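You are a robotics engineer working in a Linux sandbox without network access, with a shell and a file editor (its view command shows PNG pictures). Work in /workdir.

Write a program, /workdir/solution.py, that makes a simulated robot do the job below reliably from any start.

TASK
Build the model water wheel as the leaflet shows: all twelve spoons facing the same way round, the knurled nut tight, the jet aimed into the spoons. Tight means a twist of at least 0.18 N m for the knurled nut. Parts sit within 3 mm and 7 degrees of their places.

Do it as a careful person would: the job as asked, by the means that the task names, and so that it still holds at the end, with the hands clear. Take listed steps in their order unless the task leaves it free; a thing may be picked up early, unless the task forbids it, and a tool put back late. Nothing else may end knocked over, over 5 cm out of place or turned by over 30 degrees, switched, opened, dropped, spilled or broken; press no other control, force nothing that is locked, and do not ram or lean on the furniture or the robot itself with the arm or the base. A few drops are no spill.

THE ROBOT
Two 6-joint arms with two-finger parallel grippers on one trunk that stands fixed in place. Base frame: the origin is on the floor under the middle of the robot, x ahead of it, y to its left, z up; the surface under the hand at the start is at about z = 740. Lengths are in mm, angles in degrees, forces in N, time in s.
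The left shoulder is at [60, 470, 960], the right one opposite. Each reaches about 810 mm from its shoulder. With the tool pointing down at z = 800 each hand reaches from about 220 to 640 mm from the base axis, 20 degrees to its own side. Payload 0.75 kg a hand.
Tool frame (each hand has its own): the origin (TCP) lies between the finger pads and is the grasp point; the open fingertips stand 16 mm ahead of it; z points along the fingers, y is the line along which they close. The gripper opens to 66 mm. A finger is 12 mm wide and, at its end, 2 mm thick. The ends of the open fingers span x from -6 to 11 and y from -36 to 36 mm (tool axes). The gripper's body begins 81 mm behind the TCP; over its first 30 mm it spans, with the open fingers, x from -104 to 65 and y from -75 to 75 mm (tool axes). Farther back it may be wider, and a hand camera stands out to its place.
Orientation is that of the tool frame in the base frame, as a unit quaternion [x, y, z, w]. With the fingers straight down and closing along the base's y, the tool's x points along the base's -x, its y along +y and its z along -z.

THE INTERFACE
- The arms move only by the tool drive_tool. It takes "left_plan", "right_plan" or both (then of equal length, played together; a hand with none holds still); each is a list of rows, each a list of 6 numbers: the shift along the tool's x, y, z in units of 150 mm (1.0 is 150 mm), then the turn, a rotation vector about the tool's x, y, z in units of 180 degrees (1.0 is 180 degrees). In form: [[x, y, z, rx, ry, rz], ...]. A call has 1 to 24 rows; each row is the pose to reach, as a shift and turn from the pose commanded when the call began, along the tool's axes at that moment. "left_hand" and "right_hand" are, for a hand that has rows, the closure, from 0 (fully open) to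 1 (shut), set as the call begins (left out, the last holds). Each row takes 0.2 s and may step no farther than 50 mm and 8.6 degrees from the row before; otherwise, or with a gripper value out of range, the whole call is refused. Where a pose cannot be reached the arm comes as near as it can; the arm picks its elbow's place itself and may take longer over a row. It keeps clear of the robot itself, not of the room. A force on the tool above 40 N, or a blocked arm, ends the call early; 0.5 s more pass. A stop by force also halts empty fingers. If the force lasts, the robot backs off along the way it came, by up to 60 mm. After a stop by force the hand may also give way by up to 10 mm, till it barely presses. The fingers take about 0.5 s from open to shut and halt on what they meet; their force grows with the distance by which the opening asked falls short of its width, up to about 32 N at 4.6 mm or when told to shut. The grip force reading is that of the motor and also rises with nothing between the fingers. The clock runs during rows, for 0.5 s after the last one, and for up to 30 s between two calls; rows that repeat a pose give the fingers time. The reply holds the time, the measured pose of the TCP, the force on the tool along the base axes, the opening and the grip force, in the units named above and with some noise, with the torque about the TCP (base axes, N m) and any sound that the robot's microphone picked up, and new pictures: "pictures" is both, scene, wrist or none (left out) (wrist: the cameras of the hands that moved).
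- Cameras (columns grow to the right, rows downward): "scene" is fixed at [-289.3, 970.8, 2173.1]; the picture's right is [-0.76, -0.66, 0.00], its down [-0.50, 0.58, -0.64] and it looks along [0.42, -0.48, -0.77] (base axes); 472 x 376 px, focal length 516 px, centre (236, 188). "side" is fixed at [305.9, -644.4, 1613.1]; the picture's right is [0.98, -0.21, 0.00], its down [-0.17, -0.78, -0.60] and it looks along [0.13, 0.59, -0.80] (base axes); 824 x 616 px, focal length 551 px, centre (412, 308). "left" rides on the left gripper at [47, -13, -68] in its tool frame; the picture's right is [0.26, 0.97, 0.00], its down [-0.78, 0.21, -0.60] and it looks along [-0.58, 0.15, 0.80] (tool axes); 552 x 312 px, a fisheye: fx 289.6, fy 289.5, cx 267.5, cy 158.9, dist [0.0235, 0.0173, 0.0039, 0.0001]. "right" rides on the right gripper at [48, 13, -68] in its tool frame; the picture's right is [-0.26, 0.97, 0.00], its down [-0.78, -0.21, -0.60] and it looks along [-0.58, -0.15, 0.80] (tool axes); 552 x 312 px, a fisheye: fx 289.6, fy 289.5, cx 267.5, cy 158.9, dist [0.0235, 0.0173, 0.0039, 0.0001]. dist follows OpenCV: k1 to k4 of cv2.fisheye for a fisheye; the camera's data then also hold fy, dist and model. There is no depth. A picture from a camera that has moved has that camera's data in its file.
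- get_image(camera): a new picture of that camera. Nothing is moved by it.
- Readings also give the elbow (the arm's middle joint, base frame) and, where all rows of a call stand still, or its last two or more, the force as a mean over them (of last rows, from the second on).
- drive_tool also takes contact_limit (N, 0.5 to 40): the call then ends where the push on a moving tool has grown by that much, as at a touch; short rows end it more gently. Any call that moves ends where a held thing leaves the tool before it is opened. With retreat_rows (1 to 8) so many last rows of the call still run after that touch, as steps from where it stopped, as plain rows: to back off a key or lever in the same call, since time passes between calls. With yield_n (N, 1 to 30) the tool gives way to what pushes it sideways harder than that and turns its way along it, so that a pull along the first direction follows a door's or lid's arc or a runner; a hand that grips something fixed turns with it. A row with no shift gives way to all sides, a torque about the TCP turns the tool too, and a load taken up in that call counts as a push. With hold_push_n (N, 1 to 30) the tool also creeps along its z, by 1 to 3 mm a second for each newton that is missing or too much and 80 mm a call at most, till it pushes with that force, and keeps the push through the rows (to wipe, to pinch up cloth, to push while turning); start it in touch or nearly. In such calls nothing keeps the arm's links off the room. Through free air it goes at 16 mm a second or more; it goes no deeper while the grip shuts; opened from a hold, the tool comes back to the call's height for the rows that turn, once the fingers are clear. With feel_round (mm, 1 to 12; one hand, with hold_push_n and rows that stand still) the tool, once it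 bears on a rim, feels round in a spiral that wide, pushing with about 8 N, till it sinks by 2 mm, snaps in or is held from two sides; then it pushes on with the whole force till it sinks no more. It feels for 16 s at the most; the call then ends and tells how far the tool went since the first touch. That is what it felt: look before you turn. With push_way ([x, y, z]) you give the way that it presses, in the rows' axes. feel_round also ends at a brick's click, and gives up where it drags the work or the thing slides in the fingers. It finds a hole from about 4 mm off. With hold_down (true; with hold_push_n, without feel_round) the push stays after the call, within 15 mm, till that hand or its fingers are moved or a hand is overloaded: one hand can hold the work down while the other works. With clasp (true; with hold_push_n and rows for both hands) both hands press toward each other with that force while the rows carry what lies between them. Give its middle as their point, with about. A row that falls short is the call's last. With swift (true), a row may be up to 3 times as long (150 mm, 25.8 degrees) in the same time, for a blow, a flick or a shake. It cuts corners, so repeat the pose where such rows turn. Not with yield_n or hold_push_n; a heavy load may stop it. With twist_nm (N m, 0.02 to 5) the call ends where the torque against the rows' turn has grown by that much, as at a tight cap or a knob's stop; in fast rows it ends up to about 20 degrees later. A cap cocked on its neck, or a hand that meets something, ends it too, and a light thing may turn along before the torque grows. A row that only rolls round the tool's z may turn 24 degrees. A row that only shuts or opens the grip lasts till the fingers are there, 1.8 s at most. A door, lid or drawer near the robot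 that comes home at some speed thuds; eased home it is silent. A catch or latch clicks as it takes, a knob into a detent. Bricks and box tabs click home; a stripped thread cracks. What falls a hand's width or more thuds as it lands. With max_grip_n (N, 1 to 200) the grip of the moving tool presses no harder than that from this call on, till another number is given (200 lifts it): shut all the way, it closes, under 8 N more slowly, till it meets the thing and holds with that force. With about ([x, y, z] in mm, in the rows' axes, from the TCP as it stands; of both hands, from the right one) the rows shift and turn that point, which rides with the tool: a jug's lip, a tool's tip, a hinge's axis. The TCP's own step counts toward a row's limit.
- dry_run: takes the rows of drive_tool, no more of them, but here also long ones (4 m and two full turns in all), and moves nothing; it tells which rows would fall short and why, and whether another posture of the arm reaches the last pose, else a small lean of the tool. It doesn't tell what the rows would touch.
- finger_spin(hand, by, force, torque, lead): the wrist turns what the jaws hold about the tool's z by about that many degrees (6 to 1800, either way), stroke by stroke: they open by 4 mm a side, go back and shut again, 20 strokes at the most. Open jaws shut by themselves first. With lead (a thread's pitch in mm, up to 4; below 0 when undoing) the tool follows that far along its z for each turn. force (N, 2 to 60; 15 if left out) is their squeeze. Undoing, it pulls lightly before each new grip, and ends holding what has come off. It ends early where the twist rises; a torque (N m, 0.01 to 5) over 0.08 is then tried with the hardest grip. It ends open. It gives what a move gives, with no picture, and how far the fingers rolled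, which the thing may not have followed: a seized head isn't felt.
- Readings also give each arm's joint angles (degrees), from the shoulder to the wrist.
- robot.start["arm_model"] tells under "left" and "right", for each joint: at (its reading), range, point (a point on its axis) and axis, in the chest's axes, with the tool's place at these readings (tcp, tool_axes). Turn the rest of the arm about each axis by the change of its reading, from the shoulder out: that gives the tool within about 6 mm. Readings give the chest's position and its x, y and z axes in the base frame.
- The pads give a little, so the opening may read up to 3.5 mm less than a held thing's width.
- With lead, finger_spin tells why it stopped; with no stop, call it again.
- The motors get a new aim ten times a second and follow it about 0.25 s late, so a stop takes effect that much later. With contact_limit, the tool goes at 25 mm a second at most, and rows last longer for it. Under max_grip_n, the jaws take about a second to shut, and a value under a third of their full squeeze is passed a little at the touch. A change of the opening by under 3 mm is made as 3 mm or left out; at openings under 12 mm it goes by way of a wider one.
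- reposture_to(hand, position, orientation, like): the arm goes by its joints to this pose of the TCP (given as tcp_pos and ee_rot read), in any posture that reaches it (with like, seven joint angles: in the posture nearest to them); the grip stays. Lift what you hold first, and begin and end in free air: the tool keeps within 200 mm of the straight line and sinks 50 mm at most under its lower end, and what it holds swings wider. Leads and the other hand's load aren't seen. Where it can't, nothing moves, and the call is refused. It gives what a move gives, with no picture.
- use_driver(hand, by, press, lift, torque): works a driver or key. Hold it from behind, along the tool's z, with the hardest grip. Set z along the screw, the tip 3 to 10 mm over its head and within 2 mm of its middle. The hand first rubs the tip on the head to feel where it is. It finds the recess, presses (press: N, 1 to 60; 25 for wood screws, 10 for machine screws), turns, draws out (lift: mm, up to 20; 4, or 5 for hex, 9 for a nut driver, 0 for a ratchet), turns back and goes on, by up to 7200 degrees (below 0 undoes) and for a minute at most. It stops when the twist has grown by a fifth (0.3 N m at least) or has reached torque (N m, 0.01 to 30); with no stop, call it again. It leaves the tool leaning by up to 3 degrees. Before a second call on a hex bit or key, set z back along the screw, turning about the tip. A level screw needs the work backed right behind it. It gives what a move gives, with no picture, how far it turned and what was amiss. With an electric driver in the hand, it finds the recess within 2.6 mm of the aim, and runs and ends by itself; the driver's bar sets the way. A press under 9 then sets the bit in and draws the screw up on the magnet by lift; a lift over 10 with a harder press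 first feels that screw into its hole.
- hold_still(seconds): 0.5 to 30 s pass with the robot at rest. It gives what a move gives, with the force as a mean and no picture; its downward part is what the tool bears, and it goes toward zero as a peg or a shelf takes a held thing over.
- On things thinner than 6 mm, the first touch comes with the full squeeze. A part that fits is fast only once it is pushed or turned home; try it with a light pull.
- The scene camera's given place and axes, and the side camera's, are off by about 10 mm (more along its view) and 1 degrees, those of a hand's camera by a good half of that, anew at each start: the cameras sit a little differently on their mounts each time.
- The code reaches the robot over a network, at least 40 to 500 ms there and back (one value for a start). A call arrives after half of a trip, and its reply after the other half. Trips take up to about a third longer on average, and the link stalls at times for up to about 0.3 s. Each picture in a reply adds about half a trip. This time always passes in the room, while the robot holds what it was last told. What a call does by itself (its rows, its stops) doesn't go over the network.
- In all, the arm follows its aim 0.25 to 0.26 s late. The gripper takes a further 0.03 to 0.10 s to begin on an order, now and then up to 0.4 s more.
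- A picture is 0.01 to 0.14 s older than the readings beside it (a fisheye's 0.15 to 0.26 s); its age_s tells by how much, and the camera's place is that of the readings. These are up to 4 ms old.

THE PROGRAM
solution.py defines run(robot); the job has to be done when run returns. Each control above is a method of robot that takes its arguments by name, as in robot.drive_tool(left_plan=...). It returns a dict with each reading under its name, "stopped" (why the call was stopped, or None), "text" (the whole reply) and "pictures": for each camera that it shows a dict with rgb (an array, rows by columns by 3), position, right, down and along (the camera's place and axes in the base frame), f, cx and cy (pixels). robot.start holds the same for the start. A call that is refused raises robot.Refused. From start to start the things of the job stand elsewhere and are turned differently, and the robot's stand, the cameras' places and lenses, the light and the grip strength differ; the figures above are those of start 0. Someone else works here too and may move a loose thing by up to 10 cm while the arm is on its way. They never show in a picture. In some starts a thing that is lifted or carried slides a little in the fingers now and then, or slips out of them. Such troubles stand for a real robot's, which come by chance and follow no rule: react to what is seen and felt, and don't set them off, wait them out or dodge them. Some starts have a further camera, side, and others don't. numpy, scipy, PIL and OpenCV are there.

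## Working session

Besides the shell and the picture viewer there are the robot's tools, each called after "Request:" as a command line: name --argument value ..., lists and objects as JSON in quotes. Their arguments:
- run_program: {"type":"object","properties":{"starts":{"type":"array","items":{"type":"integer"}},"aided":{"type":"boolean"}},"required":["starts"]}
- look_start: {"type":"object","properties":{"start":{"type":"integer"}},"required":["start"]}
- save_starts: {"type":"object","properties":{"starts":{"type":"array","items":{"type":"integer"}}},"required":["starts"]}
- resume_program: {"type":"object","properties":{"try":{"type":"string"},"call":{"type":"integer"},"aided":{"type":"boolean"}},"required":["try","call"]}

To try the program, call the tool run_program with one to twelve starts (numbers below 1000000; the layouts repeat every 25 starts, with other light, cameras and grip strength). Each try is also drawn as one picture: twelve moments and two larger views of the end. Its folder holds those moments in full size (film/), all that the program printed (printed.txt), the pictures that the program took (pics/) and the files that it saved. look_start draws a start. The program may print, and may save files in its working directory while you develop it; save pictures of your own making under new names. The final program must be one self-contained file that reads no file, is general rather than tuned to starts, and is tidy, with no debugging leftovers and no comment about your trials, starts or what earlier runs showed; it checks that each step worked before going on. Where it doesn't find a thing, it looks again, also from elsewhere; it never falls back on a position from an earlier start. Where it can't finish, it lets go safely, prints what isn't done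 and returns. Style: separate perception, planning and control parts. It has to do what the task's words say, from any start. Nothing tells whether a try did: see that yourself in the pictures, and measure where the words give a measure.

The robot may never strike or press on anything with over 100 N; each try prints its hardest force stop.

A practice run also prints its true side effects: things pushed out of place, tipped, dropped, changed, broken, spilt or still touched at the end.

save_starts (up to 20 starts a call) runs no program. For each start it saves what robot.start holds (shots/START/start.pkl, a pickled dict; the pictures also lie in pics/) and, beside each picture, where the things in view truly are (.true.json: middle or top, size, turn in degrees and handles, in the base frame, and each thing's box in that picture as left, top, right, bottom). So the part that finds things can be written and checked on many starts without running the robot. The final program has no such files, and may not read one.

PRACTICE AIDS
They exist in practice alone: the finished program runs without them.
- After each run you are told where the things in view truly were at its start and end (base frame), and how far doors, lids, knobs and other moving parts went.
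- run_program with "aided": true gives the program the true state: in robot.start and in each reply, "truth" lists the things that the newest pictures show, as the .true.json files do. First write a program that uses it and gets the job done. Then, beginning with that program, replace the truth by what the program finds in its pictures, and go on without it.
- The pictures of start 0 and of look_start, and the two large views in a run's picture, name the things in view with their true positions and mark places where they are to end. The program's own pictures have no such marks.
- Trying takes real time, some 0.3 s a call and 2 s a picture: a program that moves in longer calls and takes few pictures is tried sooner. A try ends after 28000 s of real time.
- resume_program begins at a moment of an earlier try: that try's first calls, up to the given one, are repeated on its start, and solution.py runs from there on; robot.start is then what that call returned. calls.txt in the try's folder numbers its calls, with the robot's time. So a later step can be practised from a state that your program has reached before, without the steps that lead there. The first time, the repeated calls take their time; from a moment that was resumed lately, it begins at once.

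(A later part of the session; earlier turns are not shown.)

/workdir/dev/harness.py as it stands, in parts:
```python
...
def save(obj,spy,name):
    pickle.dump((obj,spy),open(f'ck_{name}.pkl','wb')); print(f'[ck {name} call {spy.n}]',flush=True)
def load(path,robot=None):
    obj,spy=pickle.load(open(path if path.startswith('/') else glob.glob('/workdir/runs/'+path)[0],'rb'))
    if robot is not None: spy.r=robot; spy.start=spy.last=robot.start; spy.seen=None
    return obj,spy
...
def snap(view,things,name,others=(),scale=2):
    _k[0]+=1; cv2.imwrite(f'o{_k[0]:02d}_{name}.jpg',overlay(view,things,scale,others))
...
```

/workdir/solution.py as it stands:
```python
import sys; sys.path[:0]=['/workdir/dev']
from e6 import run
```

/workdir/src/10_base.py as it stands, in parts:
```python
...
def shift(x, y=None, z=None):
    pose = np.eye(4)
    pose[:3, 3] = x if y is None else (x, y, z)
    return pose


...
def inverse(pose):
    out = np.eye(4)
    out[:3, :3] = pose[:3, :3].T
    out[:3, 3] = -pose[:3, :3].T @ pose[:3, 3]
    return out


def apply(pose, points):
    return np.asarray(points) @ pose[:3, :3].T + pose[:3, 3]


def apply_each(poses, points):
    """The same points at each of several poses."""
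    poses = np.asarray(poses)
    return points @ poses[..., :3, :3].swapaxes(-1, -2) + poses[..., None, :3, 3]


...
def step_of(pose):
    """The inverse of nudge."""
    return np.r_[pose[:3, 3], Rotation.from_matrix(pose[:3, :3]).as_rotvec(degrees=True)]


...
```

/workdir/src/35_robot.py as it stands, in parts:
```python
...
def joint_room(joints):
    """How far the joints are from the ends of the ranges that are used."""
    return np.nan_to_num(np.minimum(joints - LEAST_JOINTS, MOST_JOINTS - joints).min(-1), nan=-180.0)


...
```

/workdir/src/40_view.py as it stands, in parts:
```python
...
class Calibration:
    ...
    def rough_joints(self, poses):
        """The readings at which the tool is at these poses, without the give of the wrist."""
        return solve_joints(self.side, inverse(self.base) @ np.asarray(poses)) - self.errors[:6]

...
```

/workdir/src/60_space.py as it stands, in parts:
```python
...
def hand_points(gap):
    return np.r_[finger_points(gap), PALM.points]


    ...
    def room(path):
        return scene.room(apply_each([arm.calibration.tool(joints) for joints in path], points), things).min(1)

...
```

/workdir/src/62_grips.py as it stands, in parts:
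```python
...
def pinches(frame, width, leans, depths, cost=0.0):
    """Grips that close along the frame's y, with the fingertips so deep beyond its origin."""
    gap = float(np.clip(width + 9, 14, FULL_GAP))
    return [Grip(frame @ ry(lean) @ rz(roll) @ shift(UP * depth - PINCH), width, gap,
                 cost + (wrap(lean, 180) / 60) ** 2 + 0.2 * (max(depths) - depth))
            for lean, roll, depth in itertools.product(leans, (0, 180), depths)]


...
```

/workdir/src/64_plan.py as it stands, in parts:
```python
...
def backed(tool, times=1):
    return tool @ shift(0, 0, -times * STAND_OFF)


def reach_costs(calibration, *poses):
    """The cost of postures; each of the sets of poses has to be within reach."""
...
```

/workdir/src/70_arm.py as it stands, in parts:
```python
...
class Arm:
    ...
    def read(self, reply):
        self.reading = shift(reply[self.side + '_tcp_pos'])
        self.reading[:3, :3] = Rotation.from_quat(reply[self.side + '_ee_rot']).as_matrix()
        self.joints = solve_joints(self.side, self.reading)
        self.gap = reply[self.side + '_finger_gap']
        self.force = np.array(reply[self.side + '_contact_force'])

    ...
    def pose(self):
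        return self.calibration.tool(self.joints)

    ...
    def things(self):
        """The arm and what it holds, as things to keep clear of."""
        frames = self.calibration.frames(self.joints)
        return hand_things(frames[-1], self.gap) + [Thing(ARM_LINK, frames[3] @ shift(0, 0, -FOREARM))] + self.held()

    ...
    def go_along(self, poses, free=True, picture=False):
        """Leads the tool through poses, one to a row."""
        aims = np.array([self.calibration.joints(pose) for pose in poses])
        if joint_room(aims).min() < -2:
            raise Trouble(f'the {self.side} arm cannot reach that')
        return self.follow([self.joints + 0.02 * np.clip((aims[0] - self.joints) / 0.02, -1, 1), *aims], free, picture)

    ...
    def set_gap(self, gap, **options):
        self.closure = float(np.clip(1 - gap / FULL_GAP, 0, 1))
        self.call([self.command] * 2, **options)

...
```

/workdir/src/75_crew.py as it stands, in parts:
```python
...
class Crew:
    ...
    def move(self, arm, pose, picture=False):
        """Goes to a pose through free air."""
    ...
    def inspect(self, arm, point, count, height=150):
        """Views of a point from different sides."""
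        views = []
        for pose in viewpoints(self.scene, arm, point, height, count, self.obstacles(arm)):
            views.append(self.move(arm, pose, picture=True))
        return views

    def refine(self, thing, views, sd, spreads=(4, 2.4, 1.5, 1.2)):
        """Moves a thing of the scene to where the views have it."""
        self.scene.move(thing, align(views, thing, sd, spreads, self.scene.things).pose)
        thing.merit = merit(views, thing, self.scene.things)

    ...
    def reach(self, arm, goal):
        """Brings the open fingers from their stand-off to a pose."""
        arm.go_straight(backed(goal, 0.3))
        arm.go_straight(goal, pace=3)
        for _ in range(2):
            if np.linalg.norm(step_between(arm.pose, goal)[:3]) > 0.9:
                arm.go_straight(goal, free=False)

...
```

```bash
cd /workdir
python3 - <<'EOF'
s=open('/workdir/src/64_plan.py').read()
s+='''
    def stroke(self, side, centre, grips, things, most=130, step=5):
        """The grip, and the headings from first to last, of the longest clockwise turn about an upright axis."""
        headings = np.arange(720, 0, -step)
        turns = np.array([shift(centre) @ rz(angle) for angle in headings[:360 // step]])
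        best = (-np.inf, None, None)
        for grip in grips:
            joints = self.calibrations[side].rough_joints(turns @ grip.pose)
            costs = reach_costs(self.calibrations[side], turns @ grip.pose, turns @ backed(grip.pose))
            free = joint_room(joints) > 6
            free[free] = self.scene.room(apply_each(turns[free] @ grip.pose, hand_points(grip.gap)[SPARSE]), things).min(1) > 9
            free &= abs(joints - np.roll(joints, 1, 0)).max(1) < 3 * step
            for first, count in itertools.product(range(len(turns)), range(6, most // step + 2, 2)):
                some = np.arange(first, first + count) % len(turns)
                worth = count * step / 30 - costs[some].mean() - grip.cost
                if free[some].all() and worth > best[0]:
                    best = worth, grip, headings[first:first + count]
        return best[1:]
'''
s=s.replace("[SPARSE]","")
open('/workdir/src/64_plan.py','w').write(s)
EOF
cat > dev/e8.py <<'EOF'
from e5 import *
def run(robot):
    crew,spy=load('018_start7/ck_held.pkl',robot); sc=crew.scene; hub=sc.all(HUB)[0]; R=crew.arms[RIGHT]; L=crew.arms[LEFT]; nut=sc.all(NUT)[0]
    R.set_gap(66); V=crew.inspect(R,nut.place+[0,-25,0],2,130)
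    for v in V: v.blinds=L.things()
    crew.refine(hub,V,SEATED_SD); h=46.3
    centre=lambda: apply(hub.pose,[0,0,h+6])
    grip,hd=crew.planner.stroke(RIGHT,centre(),pinches(rx(180),44.8,range(0,41,10),(2.0,)),L.things()); print(hd[[0,-1]],grip.pose[:3,2])
    tool=lambda a,dz=0: shift(centre()+UP*dz)@rz(a)@grip.pose
    R.set_gap(54); crew.move(R,backed(tool(hd[0]))); crew.reach(R,tool(hd[0])); total=0
    for k in range(9):
        R.set_gap(0,max_grip_n=10); g=spy.last['right_gripper_force']; z0=R.pose[2,3]; l0=L.pose; line=''
        for part in np.array_split(hd[1:],3):
            R.go_along([tool(a,-1.5) for a in part],False); L.read(spy.last); T=np.array(spy.last['right_ft_torque'])
            line+=f" [lag {step_of(tool(part[-1])@inverse(R.pose))[5]:.1f} Tz {T[2]:.2f} L {np.linalg.norm((L.pose-l0)[:3,3]):.1f}]"
        dz=R.pose[2,3]-z0; gap=R.gap; R.set_gap(54); total+=hd[0]-hd[-1]
        v=R.go_along([tool(a) for a in hd[::-1]],picture=True); v.blinds=L.things()
        nut.pose=hub.pose@shift(0,0,h+6); crew.refine(nut,[v],np.array([.4,.4,2,1,1,1])); h=apply(inverse(hub.pose),nut.place)[2]-6; snap(v,[nut,hub],'turn',sc.things)
        print(k,total,f'grip {g} gap {gap} dz {dz:.1f} h {h:.1f} m {nut.merit:.2f}',line,spy.last['text'].count('click'))
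        if k%3==2: save((crew,grip,hd,h),spy,f'turn{k}')
EOF
export OMP_NUM_THREADS=1 OPENBLAS_NUM_THREADS=1; sed -i 's/from e6/from e8/' solution.py; cd dev; time python3 fake.py e8 | tail -3
```

```text
7 920 grip 0 gap 0.0 dz -1.5 h 46.3 m 0.00  [lag -0.0 Tz 0.00 L 0.0] [lag -0.0 Tz 0.00 L 0.0] [lag 0.0 Tz 0.00 L 0.0] 0
8 1035 grip 0 gap 0.0 dz -1.5 h 46.3 m 0.00  [lag -0.0 Tz 0.00 L 0.0] [lag -0.0 Tz 0.00 L 0.0] [lag 0.0 Tz 0.00 L 0.0] 0
[ck turn8 call 297]
real	0m3.270s
user	0m2.697s
sys	0m0.413s
```

Request:
resume_program --try "018_start7" --call 226

```text
start 7: the program ran to its end; ended at 796 s after 73 calls; force stops 0; side effects: sw spoon5 is still touched; picture: runs/019_start7/film.png
truly, at the start (base frame, mm): wheel stand middle [467.0, -48.0, 793.0], turned -87.0 degrees; brass spoon middle [371.0, 361.0, 764.0], turned 2.0 degrees; brass spoon middle [372.0, 320.0, 764.0], turned 0.0 degrees; brass spoon middle [417.0, 325.0, 756.0], turned 87.0 degrees; brass spoon middle [415.0, 260.0, 756.0], turned -34.0 degrees; brass spoon middle [372.0, 200.0, 764.0], turned 0.0 degrees; brass spoon middle [372.0, 160.0, 764.0], turned 0.0 degrees; brass spoon middle [506.0, 372.0, 764.0], turned 57.0 degrees; brass spoon middle [364.0, 402.0, 746.0], turned 173.0 degrees; brass spoon middle [309.0, 331.0, 754.0], turned -61.0 degrees; brass spoon middle [502.0, 240.0, 764.0], turned 0.0 degrees; brass spoon middle [502.0, 200.0, 764.0], turned 0.0 degrees; brass spoon middle [311.0, 225.0, 754.0], turned 165.0 degrees; thrust washer middle [303.0, -376.0, 753.0], turned -153.0 degrees; wooden hub middle [520.0, -295.0, 784.0], turned -90.0 degrees; cover plate middle [367.0, -278.0, 758.0], turned -90.0 degrees
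truly, at the end (base frame, mm): wheel stand middle [467.0, -48.0, 793.0], turned -87.0 degrees; brass spoon middle [371.0, 360.0, 764.0], turned 2.0 degrees; brass spoon middle [372.0, 320.0, 764.0], turned 0.0 degrees; brass spoon middle [417.0, 325.0, 756.0], turned 87.0 degrees; brass spoon middle [394.0, -50.0, 796.0], turned -179.0 degrees; brass spoon middle [372.0, 200.0, 764.0], turned 0.0 degrees; brass spoon middle [403.0, -14.0, 797.0], turned 151.0 degrees; brass spoon middle [506.0, 372.0, 764.0], turned 57.0 degrees; brass spoon middle [364.0, 402.0, 746.0], turned 173.0 degrees; brass spoon middle [309.0, 331.0, 754.0], turned -61.0 degrees; brass spoon middle [502.0, 240.0, 764.0], turned 0.0 degrees; brass spoon middle [502.0, 200.0, 764.0], turned 0.0 degrees; brass spoon middle [311.0, 225.0, 754.0], turned 166.0 degrees; wooden hub middle [467.0, -49.0, 816.0], turned -58.0 degrees; cover plate middle [467.0, -49.0, 813.0], turned 30.0 degrees; belt pulley middle [670.0, -436.0, 749.0], turned 54.0 degrees
[490 375] [ 0.17 -0.   -0.98]
0 115 grip 9.3 gap 43.4 dz -0.6 h 45.7 m 0.96  [lag -0.0 Tz 0.00 L 0.6] [lag -0.4 Tz 0.04 L 0.6] [lag 0.1 Tz -0.03 L 0.7] 0
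1 230 grip 10.0 gap 47.0 dz -1.5 h 43.4 m 0.97  [lag 0.0 Tz 0.05 L 0.1] [lag -0.0 Tz 0.01 L 0.2] [lag -0.1 Tz -0.01 L 0.2] 0
2 345 grip 9.3 gap 43.4 dz -0.9 h 44.3 m 0.98  [lag 0.0 Tz 0.03 L 0.1] [lag -0.1 Tz 0.01 L 0.1] [lag -0.0 Tz 0.05 L 0.3] 0
[ck turn2 call 257]
3 460 grip 9.5 gap 46.8 dz -0.4 h 43.7 m 0.98  [lag -0.1 Tz -0.01 L 0.2] [lag -0.1 Tz 0.00 L 0.2] [lag -0.0 Tz 0.01 L 0.3] 0
4 575 grip 8.8 gap 43.4 dz -0.7 h 42.9 m 0.99  [lag -0.1 Tz 0.02 L 0.2] [lag -0.2 Tz 0.08 L 0.2] [lag 0.0 Tz 0.02 L 0.2] 0
5 690 grip 9.7 gap 46.8 dz -0.8 h 42.7 m 0.98  [lag 0.2 Tz 0.02 L 0.2] [lag -0.1 Tz 0.05 L 0.1] [lag 0.0 Tz -0.01 L 0.1] 0
[ck turn5 call 278]
6 805 grip 9.6 gap 43.4 dz -2.7 h 42.0 m 0.99  [lag 0.1 Tz -0.01 L 0.2] [lag 0.1 Tz 0.01 L 0.2] [lag -0.1 Tz -0.02 L 0.1] 0
7 920 grip 9.6 gap 47.0 dz -3.0 h 41.5 m 0.97  [lag 0.0 Tz 0.03 L 0.6] [lag -0.1 Tz -0.02 L 0.6] [lag -0.1 Tz -0.02 L 0.7] 0
8 1035 grip 8.3 gap 43.4 dz -1.1 h 39.6 m 0.97  [lag -0.2 Tz -0.03 L 0.3] [lag -0.2 Tz 0.01 L 0.2] [lag -0.1 Tz -0.05 L 0.1] 0
[ck turn8 call 299]
```

```bash
cd /workdir; ls -la src dev; wc -l src/*.py
```

```text
dev:
total 212
drwxr-xr-x  3 agent agent 4096 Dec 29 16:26 .
drwxr-xr-x 11 agent agent 4096 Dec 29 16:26 ..
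drwxr-xr-x  2 agent agent 4096 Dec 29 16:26 __pycache__
-rw-r--r--  1 agent agent  572 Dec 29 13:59 an1.py
-rw-r--r--  1 agent agent  267 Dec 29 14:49 an10.py
-rw-r--r--  1 agent agent 1655 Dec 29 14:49 an11.py
-rw-r--r--  1 agent agent  774 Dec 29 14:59 an12.py
-rw-r--r--  1 agent agent 1044 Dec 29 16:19 an13.py
-rw-r--r--  1 agent agent  243 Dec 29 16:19 an14.py
-rw-r--r--  1 agent agent  958 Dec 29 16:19 an15.py
-rw-r--r--  1 agent agent 2381 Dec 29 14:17 an2.py
-rw-r--r--  1 agent agent 1201 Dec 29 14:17 an3.py
-rw-r--r--  1 agent agent 2082 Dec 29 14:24 an4.py
-rw-r--r--  1 agent agent  903 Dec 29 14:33 an5.py
-rw-r--r--  1 agent agent 1828 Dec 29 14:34 an6.py
-rw-r--r--  1 agent agent  833 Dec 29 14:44 an7.py
-rw-r--r--  1 agent agent 2454 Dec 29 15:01 an8.py
-rw-r--r--  1 agent agent 1800 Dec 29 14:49 an9.py
-rw-r--r--  1 agent agent 3628 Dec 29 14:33 ba.py
-rw-r--r--  1 agent agent 3037 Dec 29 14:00 collect.py
-rw-r--r--  1 agent agent 1417 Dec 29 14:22 crop.py
-rw-r--r--  1 agent agent 2609 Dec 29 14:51 dims.json
-rw-r--r--  1 agent agent 4911 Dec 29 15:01 dims.py
-rw-r--r--  1 agent agent   89 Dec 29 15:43 e1.py
-rw-r--r--  1 agent agent 3024 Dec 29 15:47 e2.py
-rw-r--r--  1 agent agent 2450 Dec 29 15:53 e3.py
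-rw-r--r--  1 agent agent  716 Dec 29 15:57 e4.py
-rw-r--r--  1 agent agent 2392 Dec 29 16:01 e5.py
-rw-r--r--  1 agent agent 1537 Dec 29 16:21 e6.py
-rw-r--r--  1 agent agent 1091 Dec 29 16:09 e7.py
-rw-r--r--  1 agent agent 1580 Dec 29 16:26 e8.py
-rw-r--r--  1 agent agent 1722 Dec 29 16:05 fake.py
-rw-r--r--  1 agent agent 2728 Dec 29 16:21 harness.py
-rw-r--r--  1 agent agent 3548 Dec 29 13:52 kin.py
-rw-r--r--  1 agent agent 2277 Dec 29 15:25 lib.py
-rw-r--r--  1 agent agent  654 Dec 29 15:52 m.py
-rw-r--r--  1 agent agent 1493 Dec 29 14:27 probe2.py
-rw-r--r--  1 agent agent 1794 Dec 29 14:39 probe3.py
-rw-r--r--  1 agent agent 6194 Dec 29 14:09 sfm.py
-rw-r--r--  1 agent agent  390 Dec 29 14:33 show.py
-rw-r--r--  1 agent agent 1227 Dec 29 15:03 survey_run.py
-rw-r--r--  1 agent agent  429 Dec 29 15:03 t1.py
-rw-r--r--  1 agent agent  577 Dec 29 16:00 t10.py
-rw-r--r--  1 agent agent  499 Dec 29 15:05 t2.py
-rw-r--r--  1 agent agent  566 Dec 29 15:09 t3.py
-rw-r--r--  1 agent agent 1135 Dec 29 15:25 t4.py
-rw-r--r--  1 agent agent  359 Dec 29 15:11 t5.py
-rw-r--r--  1 agent agent  760 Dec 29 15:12 t6.py
-rw-r--r--  1 agent agent  601 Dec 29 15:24 t7.py
-rw-r--r--  1 agent agent  575 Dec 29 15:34 t8.py
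-rw-r--r--  1 agent agent 1368 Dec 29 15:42 t9.py

src:
total 120
drwxr-xr-x  2 agent agent  4096 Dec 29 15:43 .
drwxr-xr-x 11 agent agent  4096 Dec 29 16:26 ..
-rw-r--r--  1 agent agent  3493 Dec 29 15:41 10_base.py
-rw-r--r--  1 agent agent 11297 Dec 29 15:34 20_shapes.py
-rw-r--r--  1 agent agent  4406 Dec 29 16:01 30_kit.py
-rw-r--r--  1 agent agent  5353 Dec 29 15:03 35_robot.py
-rw-r--r--  1 agent agent  3154 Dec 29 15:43 38_scene.py
-rw-r--r--  1 agent agent 10150 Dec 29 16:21 40_view.py
-rw-r--r--  1 agent agent 11230 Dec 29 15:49 50_find.py
-rw-r--r--  1 agent agent  7047 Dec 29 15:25 55_calibrate.py
-rw-r--r--  1 agent agent  5017 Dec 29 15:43 60_space.py
-rw-r--r--  1 agent agent  4394 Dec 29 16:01 62_grips.py
-rw-r--r--  1 agent agent  9930 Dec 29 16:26 64_plan.py
-rw-r--r--  1 agent agent  6817 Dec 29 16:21 70_arm.py
-rw-r--r--  1 agent agent  5882 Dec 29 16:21 75_crew.py
  130 src/10_base.py
  224 src/20_shapes.py
   80 src/30_kit.py
  106 src/35_robot.py
   79 src/38_scene.py
  209 src/40_view.py
  220 src/50_find.py
  133 src/55_calibrate.py
   97 src/60_space.py
   82 src/62_grips.py
  181 src/64_plan.py
  135 src/70_arm.py
  137 src/75_crew.py
 1813 total
```

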